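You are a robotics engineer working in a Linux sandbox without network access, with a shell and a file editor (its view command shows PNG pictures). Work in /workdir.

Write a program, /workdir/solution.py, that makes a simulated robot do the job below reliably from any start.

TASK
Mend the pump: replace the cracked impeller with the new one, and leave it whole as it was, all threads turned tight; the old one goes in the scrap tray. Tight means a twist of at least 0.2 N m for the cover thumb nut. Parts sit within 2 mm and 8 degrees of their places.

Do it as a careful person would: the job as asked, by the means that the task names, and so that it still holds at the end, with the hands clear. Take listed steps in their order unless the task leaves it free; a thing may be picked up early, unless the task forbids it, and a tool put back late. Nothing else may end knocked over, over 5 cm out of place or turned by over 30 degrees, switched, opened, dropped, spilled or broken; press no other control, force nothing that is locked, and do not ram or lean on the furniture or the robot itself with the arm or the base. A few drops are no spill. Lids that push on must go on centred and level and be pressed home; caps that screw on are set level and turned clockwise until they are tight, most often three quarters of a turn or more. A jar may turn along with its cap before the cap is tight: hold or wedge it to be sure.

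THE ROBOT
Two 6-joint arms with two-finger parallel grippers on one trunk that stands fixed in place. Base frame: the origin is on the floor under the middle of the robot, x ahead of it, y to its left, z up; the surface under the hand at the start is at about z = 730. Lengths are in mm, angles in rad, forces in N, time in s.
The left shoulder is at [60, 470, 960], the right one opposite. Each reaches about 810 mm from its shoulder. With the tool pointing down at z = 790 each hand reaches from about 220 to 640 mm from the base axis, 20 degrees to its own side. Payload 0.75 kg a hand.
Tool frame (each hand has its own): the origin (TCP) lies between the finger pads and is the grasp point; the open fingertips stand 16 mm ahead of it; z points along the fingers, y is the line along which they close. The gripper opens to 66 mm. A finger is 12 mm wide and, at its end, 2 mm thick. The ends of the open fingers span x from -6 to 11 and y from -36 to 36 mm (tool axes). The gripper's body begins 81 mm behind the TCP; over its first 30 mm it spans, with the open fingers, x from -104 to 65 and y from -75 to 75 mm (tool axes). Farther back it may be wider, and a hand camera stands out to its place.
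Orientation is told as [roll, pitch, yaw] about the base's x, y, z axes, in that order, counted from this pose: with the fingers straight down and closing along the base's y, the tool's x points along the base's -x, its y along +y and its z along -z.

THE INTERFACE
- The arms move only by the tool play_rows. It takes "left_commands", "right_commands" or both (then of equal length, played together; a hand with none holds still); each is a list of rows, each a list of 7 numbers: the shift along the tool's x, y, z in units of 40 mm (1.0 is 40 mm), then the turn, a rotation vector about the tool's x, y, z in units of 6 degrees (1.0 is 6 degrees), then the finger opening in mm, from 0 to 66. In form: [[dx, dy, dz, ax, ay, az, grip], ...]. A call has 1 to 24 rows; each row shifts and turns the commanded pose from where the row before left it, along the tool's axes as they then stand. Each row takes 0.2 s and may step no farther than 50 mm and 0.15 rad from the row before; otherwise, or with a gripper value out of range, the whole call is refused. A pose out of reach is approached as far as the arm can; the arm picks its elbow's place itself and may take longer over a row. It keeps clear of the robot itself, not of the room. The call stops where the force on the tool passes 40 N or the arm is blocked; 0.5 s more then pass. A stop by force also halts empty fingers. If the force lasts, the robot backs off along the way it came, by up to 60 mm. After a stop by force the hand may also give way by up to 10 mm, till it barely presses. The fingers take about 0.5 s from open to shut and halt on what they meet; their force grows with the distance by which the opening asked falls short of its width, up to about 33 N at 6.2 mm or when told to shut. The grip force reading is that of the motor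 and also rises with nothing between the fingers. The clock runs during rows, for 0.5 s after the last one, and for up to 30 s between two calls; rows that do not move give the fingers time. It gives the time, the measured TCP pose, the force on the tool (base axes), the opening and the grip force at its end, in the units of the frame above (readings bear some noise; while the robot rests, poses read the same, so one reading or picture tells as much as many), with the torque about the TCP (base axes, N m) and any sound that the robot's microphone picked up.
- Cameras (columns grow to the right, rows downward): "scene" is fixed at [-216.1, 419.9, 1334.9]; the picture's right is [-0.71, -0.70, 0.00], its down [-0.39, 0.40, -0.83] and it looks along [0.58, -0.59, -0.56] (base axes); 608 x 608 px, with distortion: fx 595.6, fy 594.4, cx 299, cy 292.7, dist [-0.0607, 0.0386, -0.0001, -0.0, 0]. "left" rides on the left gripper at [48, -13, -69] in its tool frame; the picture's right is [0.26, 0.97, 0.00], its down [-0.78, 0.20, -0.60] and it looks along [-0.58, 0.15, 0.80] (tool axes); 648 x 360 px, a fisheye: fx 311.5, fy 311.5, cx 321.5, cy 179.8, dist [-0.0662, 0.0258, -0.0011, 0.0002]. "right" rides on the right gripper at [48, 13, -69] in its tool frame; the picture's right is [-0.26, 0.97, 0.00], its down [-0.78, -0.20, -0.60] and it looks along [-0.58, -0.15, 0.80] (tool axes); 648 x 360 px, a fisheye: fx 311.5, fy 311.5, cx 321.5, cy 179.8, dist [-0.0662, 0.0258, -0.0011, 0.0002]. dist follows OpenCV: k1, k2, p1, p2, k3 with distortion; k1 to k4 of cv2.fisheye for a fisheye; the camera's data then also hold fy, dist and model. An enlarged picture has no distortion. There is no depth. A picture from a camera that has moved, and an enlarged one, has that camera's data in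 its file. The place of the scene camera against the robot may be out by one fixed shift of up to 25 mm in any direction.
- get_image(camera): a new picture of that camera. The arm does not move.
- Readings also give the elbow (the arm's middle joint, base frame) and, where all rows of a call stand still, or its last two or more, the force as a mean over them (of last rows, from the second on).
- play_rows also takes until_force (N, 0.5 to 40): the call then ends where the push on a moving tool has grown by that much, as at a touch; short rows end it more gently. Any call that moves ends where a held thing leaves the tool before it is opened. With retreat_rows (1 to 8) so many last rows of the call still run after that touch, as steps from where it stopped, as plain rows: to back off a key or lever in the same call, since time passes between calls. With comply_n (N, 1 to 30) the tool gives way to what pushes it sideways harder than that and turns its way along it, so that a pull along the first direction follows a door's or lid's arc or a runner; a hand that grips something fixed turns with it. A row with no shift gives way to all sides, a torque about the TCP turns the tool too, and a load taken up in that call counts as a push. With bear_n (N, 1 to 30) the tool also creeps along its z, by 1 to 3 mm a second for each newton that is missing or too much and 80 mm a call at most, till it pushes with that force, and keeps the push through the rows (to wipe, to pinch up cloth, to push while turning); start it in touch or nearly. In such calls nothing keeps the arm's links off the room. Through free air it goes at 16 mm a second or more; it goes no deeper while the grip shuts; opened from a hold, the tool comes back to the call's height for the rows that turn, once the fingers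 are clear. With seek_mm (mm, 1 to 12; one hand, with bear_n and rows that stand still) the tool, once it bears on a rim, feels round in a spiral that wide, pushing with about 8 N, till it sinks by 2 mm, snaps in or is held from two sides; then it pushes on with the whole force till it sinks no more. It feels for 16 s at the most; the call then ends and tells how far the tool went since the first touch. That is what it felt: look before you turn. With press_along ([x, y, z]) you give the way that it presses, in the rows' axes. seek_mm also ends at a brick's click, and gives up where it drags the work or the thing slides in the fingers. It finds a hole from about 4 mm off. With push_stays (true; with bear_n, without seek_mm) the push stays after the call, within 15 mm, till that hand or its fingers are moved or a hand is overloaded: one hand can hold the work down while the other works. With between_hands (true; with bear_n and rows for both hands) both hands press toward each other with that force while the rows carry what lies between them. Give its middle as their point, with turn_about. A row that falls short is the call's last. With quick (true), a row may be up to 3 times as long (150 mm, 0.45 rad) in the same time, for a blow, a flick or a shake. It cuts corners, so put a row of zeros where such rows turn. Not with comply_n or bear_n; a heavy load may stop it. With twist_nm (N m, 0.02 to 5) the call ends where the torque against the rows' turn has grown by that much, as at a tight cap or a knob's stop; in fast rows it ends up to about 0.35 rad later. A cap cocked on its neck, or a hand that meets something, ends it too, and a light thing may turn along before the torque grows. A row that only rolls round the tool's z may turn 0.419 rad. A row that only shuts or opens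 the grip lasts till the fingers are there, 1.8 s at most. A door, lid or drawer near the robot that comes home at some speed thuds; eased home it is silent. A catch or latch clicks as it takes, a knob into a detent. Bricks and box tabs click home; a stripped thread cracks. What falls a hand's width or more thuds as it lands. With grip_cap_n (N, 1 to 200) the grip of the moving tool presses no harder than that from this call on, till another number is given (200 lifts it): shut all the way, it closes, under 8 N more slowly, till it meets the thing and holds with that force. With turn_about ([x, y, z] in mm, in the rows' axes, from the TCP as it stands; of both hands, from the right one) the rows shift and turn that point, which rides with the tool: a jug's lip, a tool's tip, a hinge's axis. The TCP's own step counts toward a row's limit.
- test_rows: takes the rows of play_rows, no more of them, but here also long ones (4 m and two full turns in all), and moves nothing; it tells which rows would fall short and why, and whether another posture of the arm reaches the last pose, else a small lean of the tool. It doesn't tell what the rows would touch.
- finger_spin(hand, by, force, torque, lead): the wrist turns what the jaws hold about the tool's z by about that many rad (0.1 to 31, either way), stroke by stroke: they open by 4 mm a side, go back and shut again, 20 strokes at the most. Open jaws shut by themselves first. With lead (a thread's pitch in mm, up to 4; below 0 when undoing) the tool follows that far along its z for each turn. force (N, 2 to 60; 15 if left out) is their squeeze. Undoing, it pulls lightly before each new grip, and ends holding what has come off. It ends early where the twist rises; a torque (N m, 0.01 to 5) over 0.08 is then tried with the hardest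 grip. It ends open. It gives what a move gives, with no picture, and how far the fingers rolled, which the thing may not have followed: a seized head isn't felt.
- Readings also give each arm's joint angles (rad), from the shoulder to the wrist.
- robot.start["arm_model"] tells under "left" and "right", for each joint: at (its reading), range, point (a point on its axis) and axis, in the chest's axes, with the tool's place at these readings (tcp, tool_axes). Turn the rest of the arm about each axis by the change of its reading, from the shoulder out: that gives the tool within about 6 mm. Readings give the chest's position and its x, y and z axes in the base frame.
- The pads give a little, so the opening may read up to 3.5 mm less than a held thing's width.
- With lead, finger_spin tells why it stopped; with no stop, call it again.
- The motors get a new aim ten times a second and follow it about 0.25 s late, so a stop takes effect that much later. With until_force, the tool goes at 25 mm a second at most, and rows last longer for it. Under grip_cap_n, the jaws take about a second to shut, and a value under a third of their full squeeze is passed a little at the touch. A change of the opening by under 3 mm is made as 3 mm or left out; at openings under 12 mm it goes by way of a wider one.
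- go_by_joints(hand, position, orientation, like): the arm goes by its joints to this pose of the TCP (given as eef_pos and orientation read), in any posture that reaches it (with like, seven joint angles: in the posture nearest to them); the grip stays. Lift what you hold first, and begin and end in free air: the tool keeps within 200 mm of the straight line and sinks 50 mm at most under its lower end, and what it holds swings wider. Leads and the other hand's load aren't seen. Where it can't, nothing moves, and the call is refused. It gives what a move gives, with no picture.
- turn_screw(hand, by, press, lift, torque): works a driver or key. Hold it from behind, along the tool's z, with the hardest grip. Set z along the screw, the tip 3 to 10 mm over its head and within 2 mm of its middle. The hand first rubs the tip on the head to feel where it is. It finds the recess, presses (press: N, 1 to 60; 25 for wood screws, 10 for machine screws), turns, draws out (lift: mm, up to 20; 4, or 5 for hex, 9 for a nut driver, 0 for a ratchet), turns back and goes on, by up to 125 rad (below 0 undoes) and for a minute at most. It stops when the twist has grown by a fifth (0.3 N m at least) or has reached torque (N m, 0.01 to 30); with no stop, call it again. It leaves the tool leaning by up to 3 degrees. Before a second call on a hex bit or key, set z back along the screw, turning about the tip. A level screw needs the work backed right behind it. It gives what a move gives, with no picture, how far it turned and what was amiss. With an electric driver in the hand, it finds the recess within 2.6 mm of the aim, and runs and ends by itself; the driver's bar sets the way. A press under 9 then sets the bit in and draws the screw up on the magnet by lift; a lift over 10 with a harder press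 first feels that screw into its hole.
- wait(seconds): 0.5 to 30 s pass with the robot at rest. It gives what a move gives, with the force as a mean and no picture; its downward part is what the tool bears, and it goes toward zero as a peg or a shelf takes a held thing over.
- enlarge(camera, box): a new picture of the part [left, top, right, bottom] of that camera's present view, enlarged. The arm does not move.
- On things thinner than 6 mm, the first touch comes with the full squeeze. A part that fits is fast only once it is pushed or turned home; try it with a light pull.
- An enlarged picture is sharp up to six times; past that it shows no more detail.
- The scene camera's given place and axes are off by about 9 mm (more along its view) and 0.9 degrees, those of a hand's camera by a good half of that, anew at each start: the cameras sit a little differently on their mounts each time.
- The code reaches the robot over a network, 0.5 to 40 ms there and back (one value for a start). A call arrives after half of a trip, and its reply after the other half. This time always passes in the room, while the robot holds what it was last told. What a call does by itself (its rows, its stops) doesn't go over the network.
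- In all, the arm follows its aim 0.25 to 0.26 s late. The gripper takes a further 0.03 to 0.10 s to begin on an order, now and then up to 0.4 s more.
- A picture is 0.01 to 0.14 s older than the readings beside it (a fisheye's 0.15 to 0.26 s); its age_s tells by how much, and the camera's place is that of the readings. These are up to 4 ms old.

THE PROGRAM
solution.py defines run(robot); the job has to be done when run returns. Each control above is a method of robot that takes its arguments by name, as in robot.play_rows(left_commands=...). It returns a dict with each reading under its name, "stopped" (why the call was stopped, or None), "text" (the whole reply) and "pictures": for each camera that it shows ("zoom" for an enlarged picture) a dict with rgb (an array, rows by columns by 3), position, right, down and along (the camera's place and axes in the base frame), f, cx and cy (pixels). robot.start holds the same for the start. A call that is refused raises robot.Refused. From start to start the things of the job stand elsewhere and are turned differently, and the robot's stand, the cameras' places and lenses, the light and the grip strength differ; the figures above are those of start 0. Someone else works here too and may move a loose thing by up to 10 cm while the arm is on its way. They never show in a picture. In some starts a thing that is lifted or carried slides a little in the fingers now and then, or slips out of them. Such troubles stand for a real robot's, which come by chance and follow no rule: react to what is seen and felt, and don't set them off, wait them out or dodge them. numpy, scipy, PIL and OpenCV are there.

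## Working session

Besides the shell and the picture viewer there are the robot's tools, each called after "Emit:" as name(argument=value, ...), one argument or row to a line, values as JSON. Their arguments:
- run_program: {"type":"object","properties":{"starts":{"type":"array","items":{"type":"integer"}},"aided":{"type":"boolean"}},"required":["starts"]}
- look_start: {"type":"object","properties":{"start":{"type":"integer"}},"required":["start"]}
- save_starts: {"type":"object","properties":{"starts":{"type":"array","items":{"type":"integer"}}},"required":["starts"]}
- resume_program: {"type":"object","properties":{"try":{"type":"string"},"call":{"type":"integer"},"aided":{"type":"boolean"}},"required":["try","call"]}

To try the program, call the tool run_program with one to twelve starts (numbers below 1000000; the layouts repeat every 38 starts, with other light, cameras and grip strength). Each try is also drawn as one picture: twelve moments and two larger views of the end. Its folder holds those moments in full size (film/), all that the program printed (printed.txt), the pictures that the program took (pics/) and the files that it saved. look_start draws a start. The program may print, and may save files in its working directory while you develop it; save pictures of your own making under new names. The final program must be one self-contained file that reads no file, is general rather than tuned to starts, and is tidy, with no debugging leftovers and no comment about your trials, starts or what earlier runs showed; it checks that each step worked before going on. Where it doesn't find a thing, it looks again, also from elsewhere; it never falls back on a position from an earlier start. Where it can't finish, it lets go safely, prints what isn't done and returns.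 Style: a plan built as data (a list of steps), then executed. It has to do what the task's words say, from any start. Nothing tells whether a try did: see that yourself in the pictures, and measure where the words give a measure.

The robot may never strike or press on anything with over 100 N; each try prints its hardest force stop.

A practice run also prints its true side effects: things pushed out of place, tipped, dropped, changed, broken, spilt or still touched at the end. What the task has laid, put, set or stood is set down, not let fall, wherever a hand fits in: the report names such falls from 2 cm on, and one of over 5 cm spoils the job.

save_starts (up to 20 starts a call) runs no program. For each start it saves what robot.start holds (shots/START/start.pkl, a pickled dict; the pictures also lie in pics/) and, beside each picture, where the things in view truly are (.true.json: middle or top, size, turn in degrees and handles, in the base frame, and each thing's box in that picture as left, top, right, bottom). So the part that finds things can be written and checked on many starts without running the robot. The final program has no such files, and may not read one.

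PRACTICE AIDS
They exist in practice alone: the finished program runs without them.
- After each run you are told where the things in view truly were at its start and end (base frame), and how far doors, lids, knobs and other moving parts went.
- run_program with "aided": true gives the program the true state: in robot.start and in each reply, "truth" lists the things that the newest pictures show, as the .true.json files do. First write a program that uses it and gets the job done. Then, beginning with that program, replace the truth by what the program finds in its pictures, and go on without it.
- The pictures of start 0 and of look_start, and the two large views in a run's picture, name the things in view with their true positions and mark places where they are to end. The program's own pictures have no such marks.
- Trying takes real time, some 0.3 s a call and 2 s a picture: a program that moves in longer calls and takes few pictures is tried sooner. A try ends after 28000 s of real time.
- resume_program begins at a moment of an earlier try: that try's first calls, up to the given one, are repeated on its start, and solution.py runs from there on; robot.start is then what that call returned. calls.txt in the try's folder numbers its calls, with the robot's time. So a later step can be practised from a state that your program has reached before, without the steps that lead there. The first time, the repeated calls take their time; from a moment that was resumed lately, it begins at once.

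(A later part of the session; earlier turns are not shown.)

View /workdir/runs/057_start524/film.png

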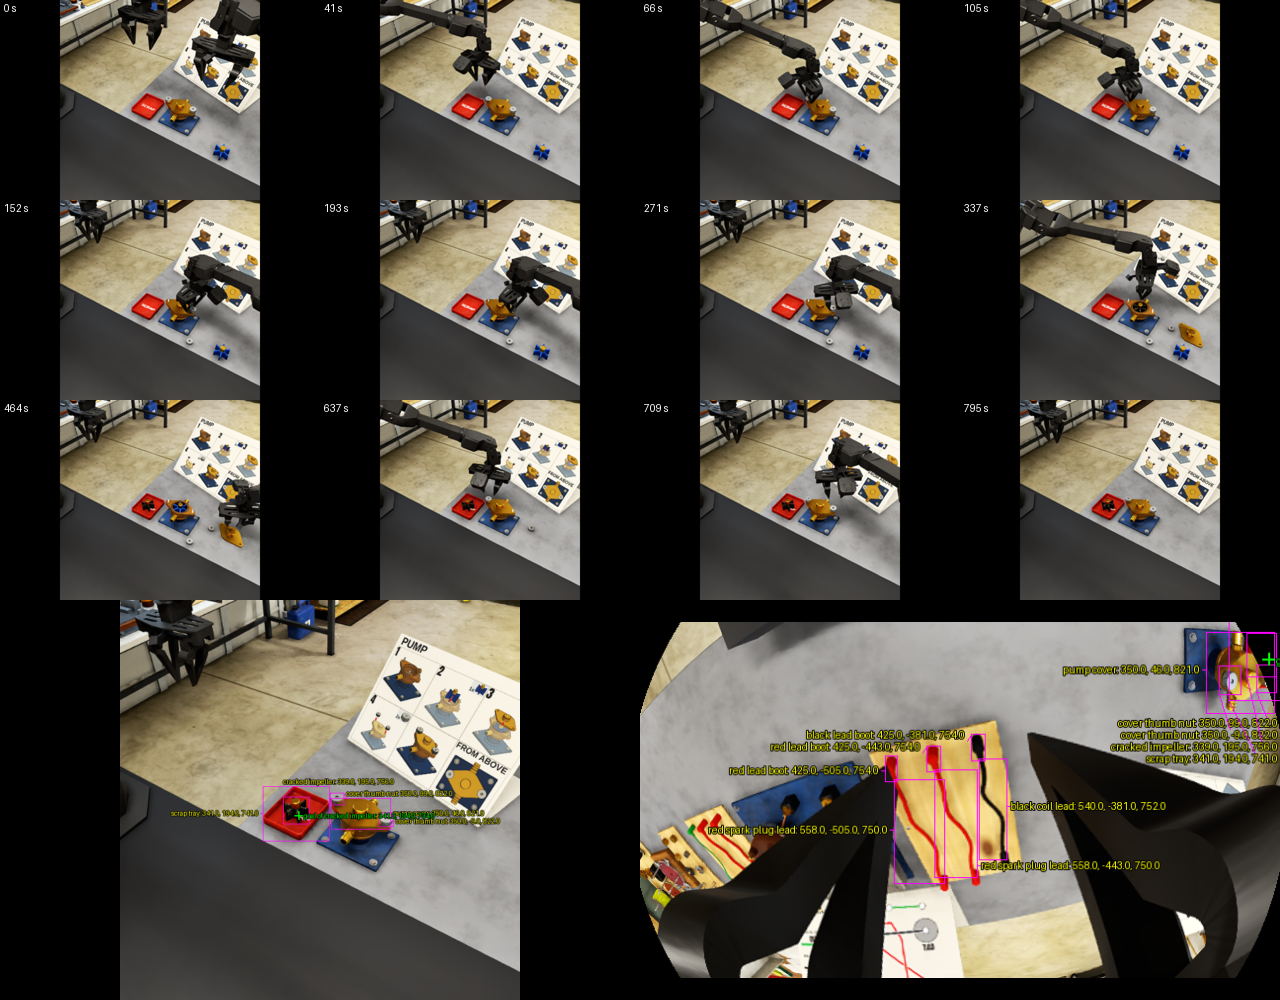

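```bash
cd /workdir; python3 - <<'E'
from PIL import Image, ImageDraw
import glob,os
S=(503,505,510,520)
W=260
out=Image.new('RGB',(W*6,W*len(S)))
for r,s in enumerate(S):
    fs=sorted(glob.glob(f'runs/057_start{s}/film/*.png'))[6:12]
    for c,f in enumerate(fs):
        im=Image.open(f).convert('RGB')
        k=im.size[0]/608
        im=im.crop([int(v*k) for v in (40,190,400,550)]).resize((W,W),Image.LANCZOS)
        ImageDraw.Draw(im).text((4,4),f'{s} {os.path.basename(f)}',fill=(255,0,0))
        out.paste(im,(c*W,r*W))
out.save('v/last5.png')
E
ls runs/057_start524 runs/057_start524/pics | head -20; awk '{print substr($0,1,150)}' runs/057_start524/calls.txt | sed -n '95,190p'
```

```text
runs/057_start524:
calls.txt
film
film.png
pics
printed.txt
solution.py

runs/057_start524/pics:
000_left.json
000_left.png
000_right.json
000_right.png
000_scene.json
000_scene.png
005_left.json
005_left.png
009_left.json
009_left.png
013_left.json
95 182.2 s play_rows
96 183.2 s wait
97 183.2 s get_image
98 184.6 s play_rows
99 185.6 s wait
100 185.6 s get_image
101 187.2 s play_rows
102 188.3 s play_rows
103 189.4 s play_rows
104 190.6 s play_rows
105 191.7 s play_rows
106 192.8 s play_rows
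107 196.1 s play_rows
108 197.2 s play_rows
109 200.5 s play_rows
110 202.1 s play_rows
111 205.4 s play_rows
112 206.5 s play_rows
113 210.2 s play_rows
114 211.3 s play_rows
115 212.4 s play_rows
116 213.6 s play_rows
117 216.9 s play_rows
118 218.0 s play_rows
119 221.3 s play_rows
120 222.4 s play_rows
121 225.7 s play_rows
122 226.8 s play_rows
123 230.1 s play_rows
124 231.2 s play_rows
125 234.5 s play_rows
126 235.6 s play_rows
127 238.9 s play_rows
128 240.1 s play_rows
129 241.2 s play_rows
130 242.3 s play_rows
131 245.6 s play_rows
132 246.7 s play_rows
133 250.0 s play_rows
134 251.1 s play_rows
135 252.7 s play_rows
136 256.0 s play_rows
137 257.1 s play_rows
138 260.4 s play_rows
139 261.6 s play_rows
140 262.7 s play_rows
141 263.8 s play_rows
142 267.1 s play_rows
143 268.8 s play_rows
144 270.5 s play_rows
145 272.2 s play_rows
146 274.1 s play_rows
147 275.2 s play_rows
148 276.2 s wait
149 276.2 s get_image
150 277.8 s play_rows
151 282.5 s play_rows
152 284.4 s play_rows
153 285.4 s wait
154 285.4 s get_image
155 287.1 s play_rows
156 288.6 s play_rows
157 289.7 s play_rows
158 291.4 s play_rows
159 292.4 s wait
160 292.4 s get_image
161 294.8 s play_rows
162 296.5 s play_rows
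163 297.5 s wait
164 297.5 s get_image
165 298.9 s play_rows
166 299.9 s wait
167 299.9 s get_image
168 301.5 s play_rows
169 303.1 s play_rows
170 304.6 s play_rows
171 306.2 s play_rows
172 307.9 s play_rows
173 309.6 s play_rows
174 311.3 s play_rows
175 313.0 s play_rows
176 314.5 s play_rows
177 315.6 s play_rows
178 316.6 s wait
179 316.7 s get_image
180 317.9 s play_rows
181 320.0 s play_rows
182 321.9 s play_rows
183 322.9 s wait
184 323.0 s get_image
185 324.6 s play_rows
186 326.1 s play_rows
187 327.2 s play_rows
188 328.9 s play_rows
189 329.9 s wait
190 329.9 s get_image
```

View /workdir/v/last5.png

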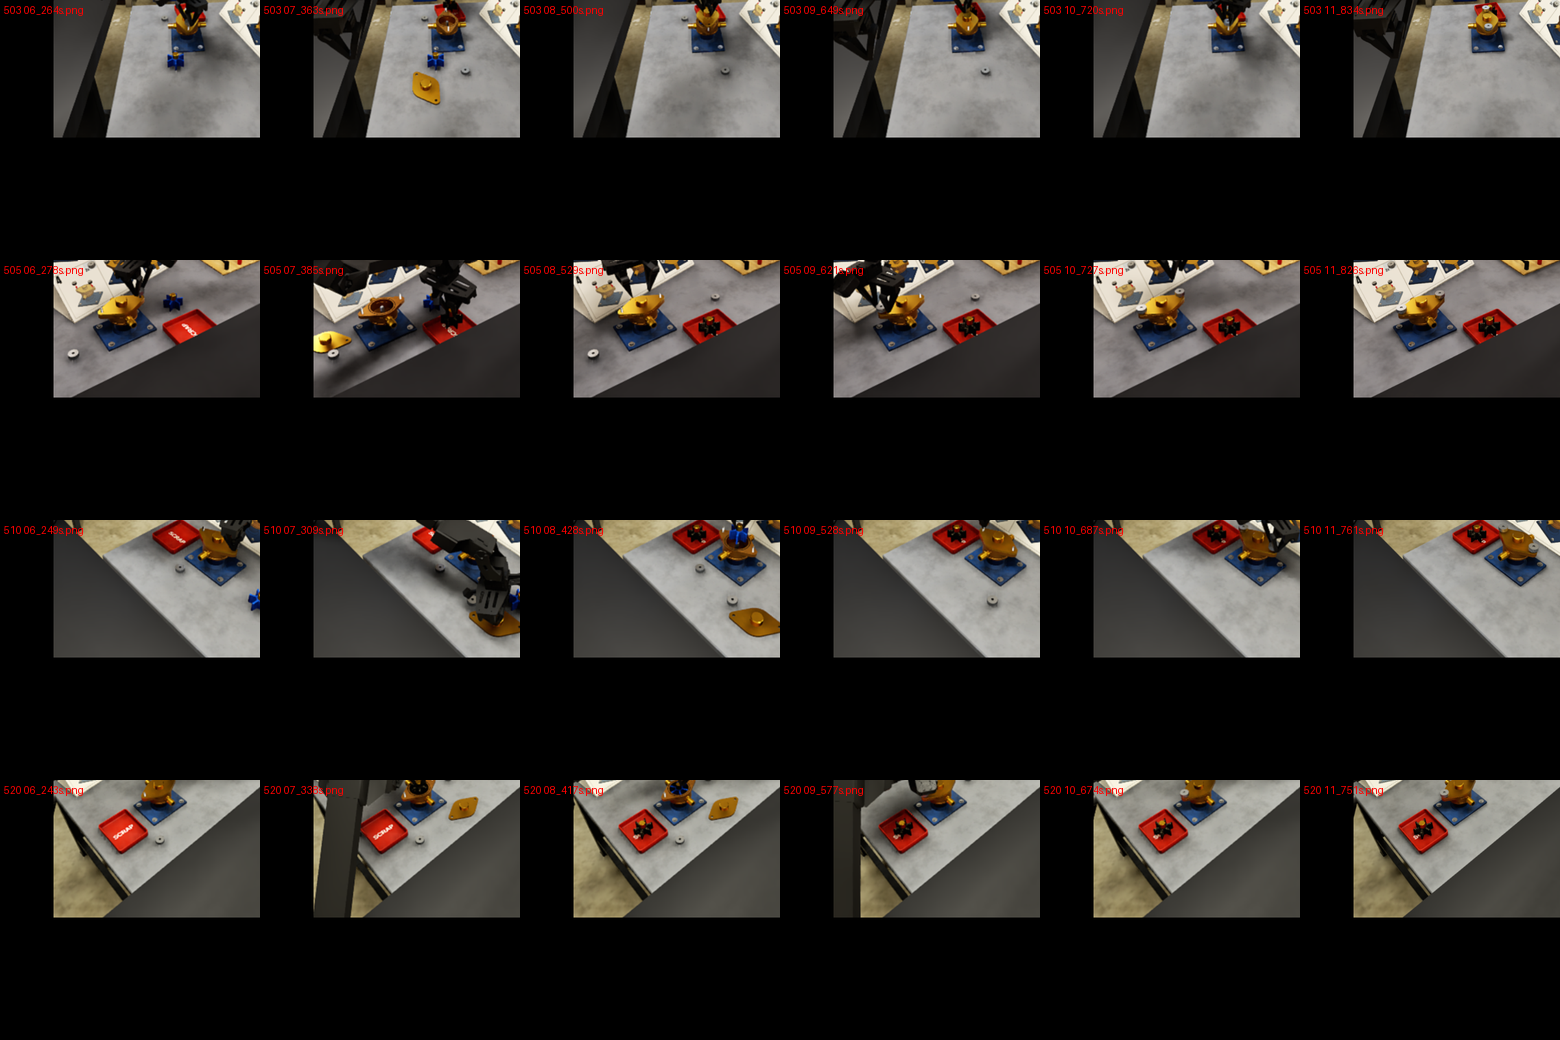

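```bash
cd /workdir; for d in runs/056_* runs/057_*; do echo "== $d"; cat $d/printed.txt; done; cmp solution.py runs/057_start524/solution.py && echo same
python3 - <<'E'
from PIL import Image, ImageDraw
import glob,os
fs=[f for f in sorted(glob.glob('runs/057_start524/pics/*_right.png')) if 60<=int(os.path.basename(f)[:3])<=165]
print([os.path.basename(f) for f in fs])
fs=fs[-12:]
out=Image.new('RGB',(432*3,240*4))
for i,f in enumerate(fs):
    im=Image.open(f).convert('RGB').resize((432,240))
    ImageDraw.Draw(im).text((4,4),os.path.basename(f),fill=(255,0,0))
    out.paste(im,(i%3*432,i//3*240))
out.save('v/nut524.png')
E
```

```text
== runs/056_start416
The pump is mended.
== runs/056_start418
The pump is mended.
== runs/056_start421
The pump is mended.
== runs/056_start425
Trying to unscrew the right thumb nut and lay it aside: stopped in row 7 (right hand): the held thing left the tool; the commanded pose is now the measured one.
Trying to unscrew the right thumb nut and lay it aside: the right thumb nut is not where it was.
Trying to unscrew the right thumb nut and lay it aside: the right thumb nut lies where no hand can take it.
Trying to unscrew the right thumb nut and lay it aside: the right thumb nut lies where no hand can take it.
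Trying to unscrew the right thumb nut and lay it aside: the right thumb nut is not where it was.
Trying to unscrew the right thumb nut and lay it aside: the right thumb nut lies where no hand can take it.
Trying to unscrew the right thumb nut and lay it aside: the right thumb nut lies where no hand can take it.
Not done: unscrew the right thumb nut and lay it aside; lay the cover aside; put the cracked impeller in the scrap tray; fit the new impeller; fit the cover; screw the left thumb nut on tight; screw the right thumb nut on tight; move the hands clear.
== runs/056_start432
The pump is mended.
== runs/057_start503
Trying to fit the cover: the cover is not where it was.
The pump is mended.
== runs/057_start505
The pump is mended.
== runs/057_start510
The pump is mended.
== runs/057_start520
The pump is mended.
== runs/057_start524
Trying to unscrew the right thumb nut and lay it aside: the right thumb nut isn't between the fingers.
The pump is mended.
same
['099_right.png', '102_right.png', '114_right.png', '118_right.png', '122_right.png', '125_right.png']
```

View /workdir/v/nut524.png

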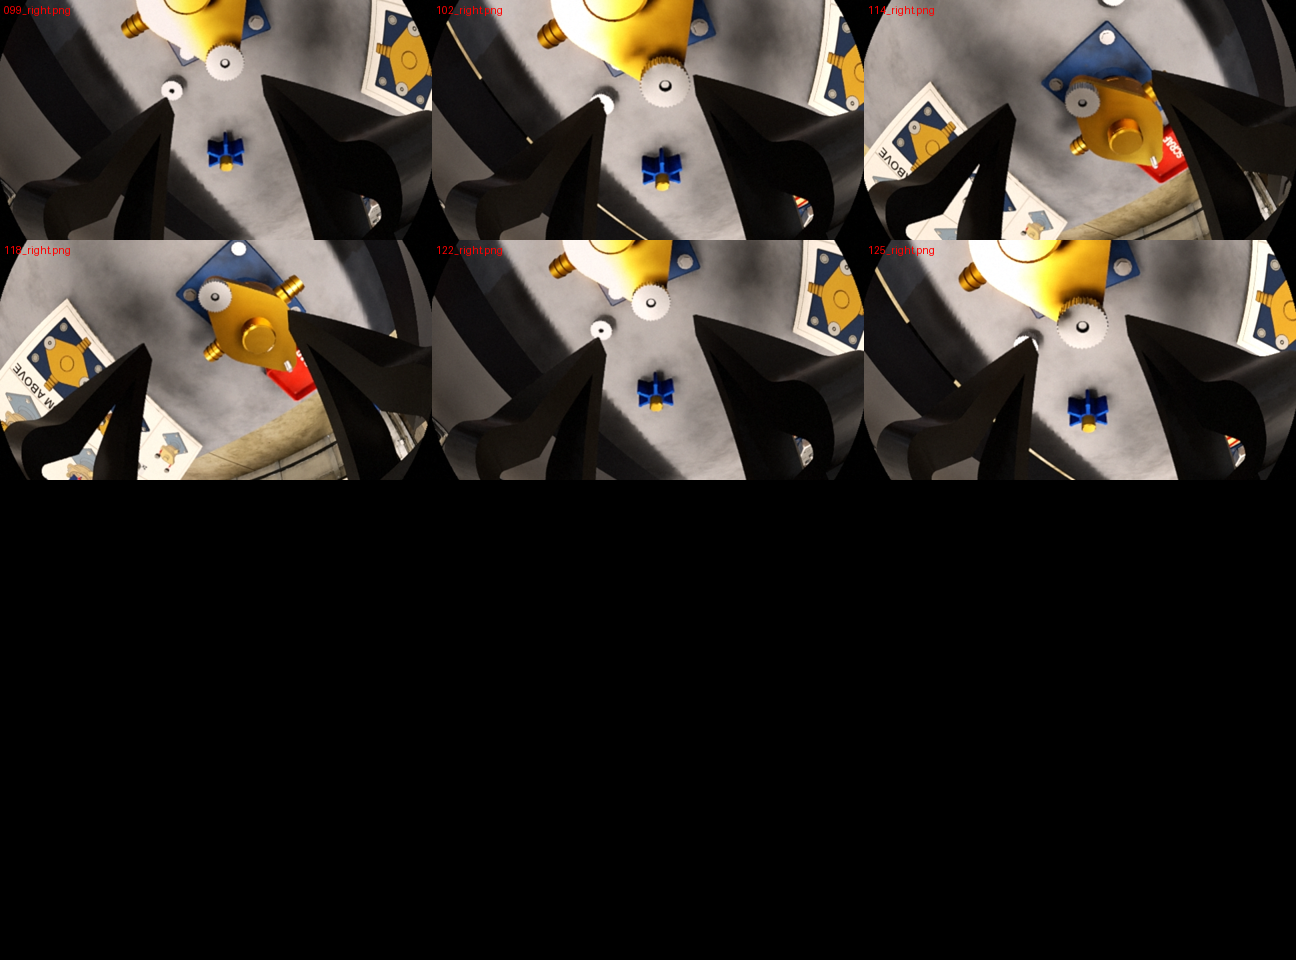

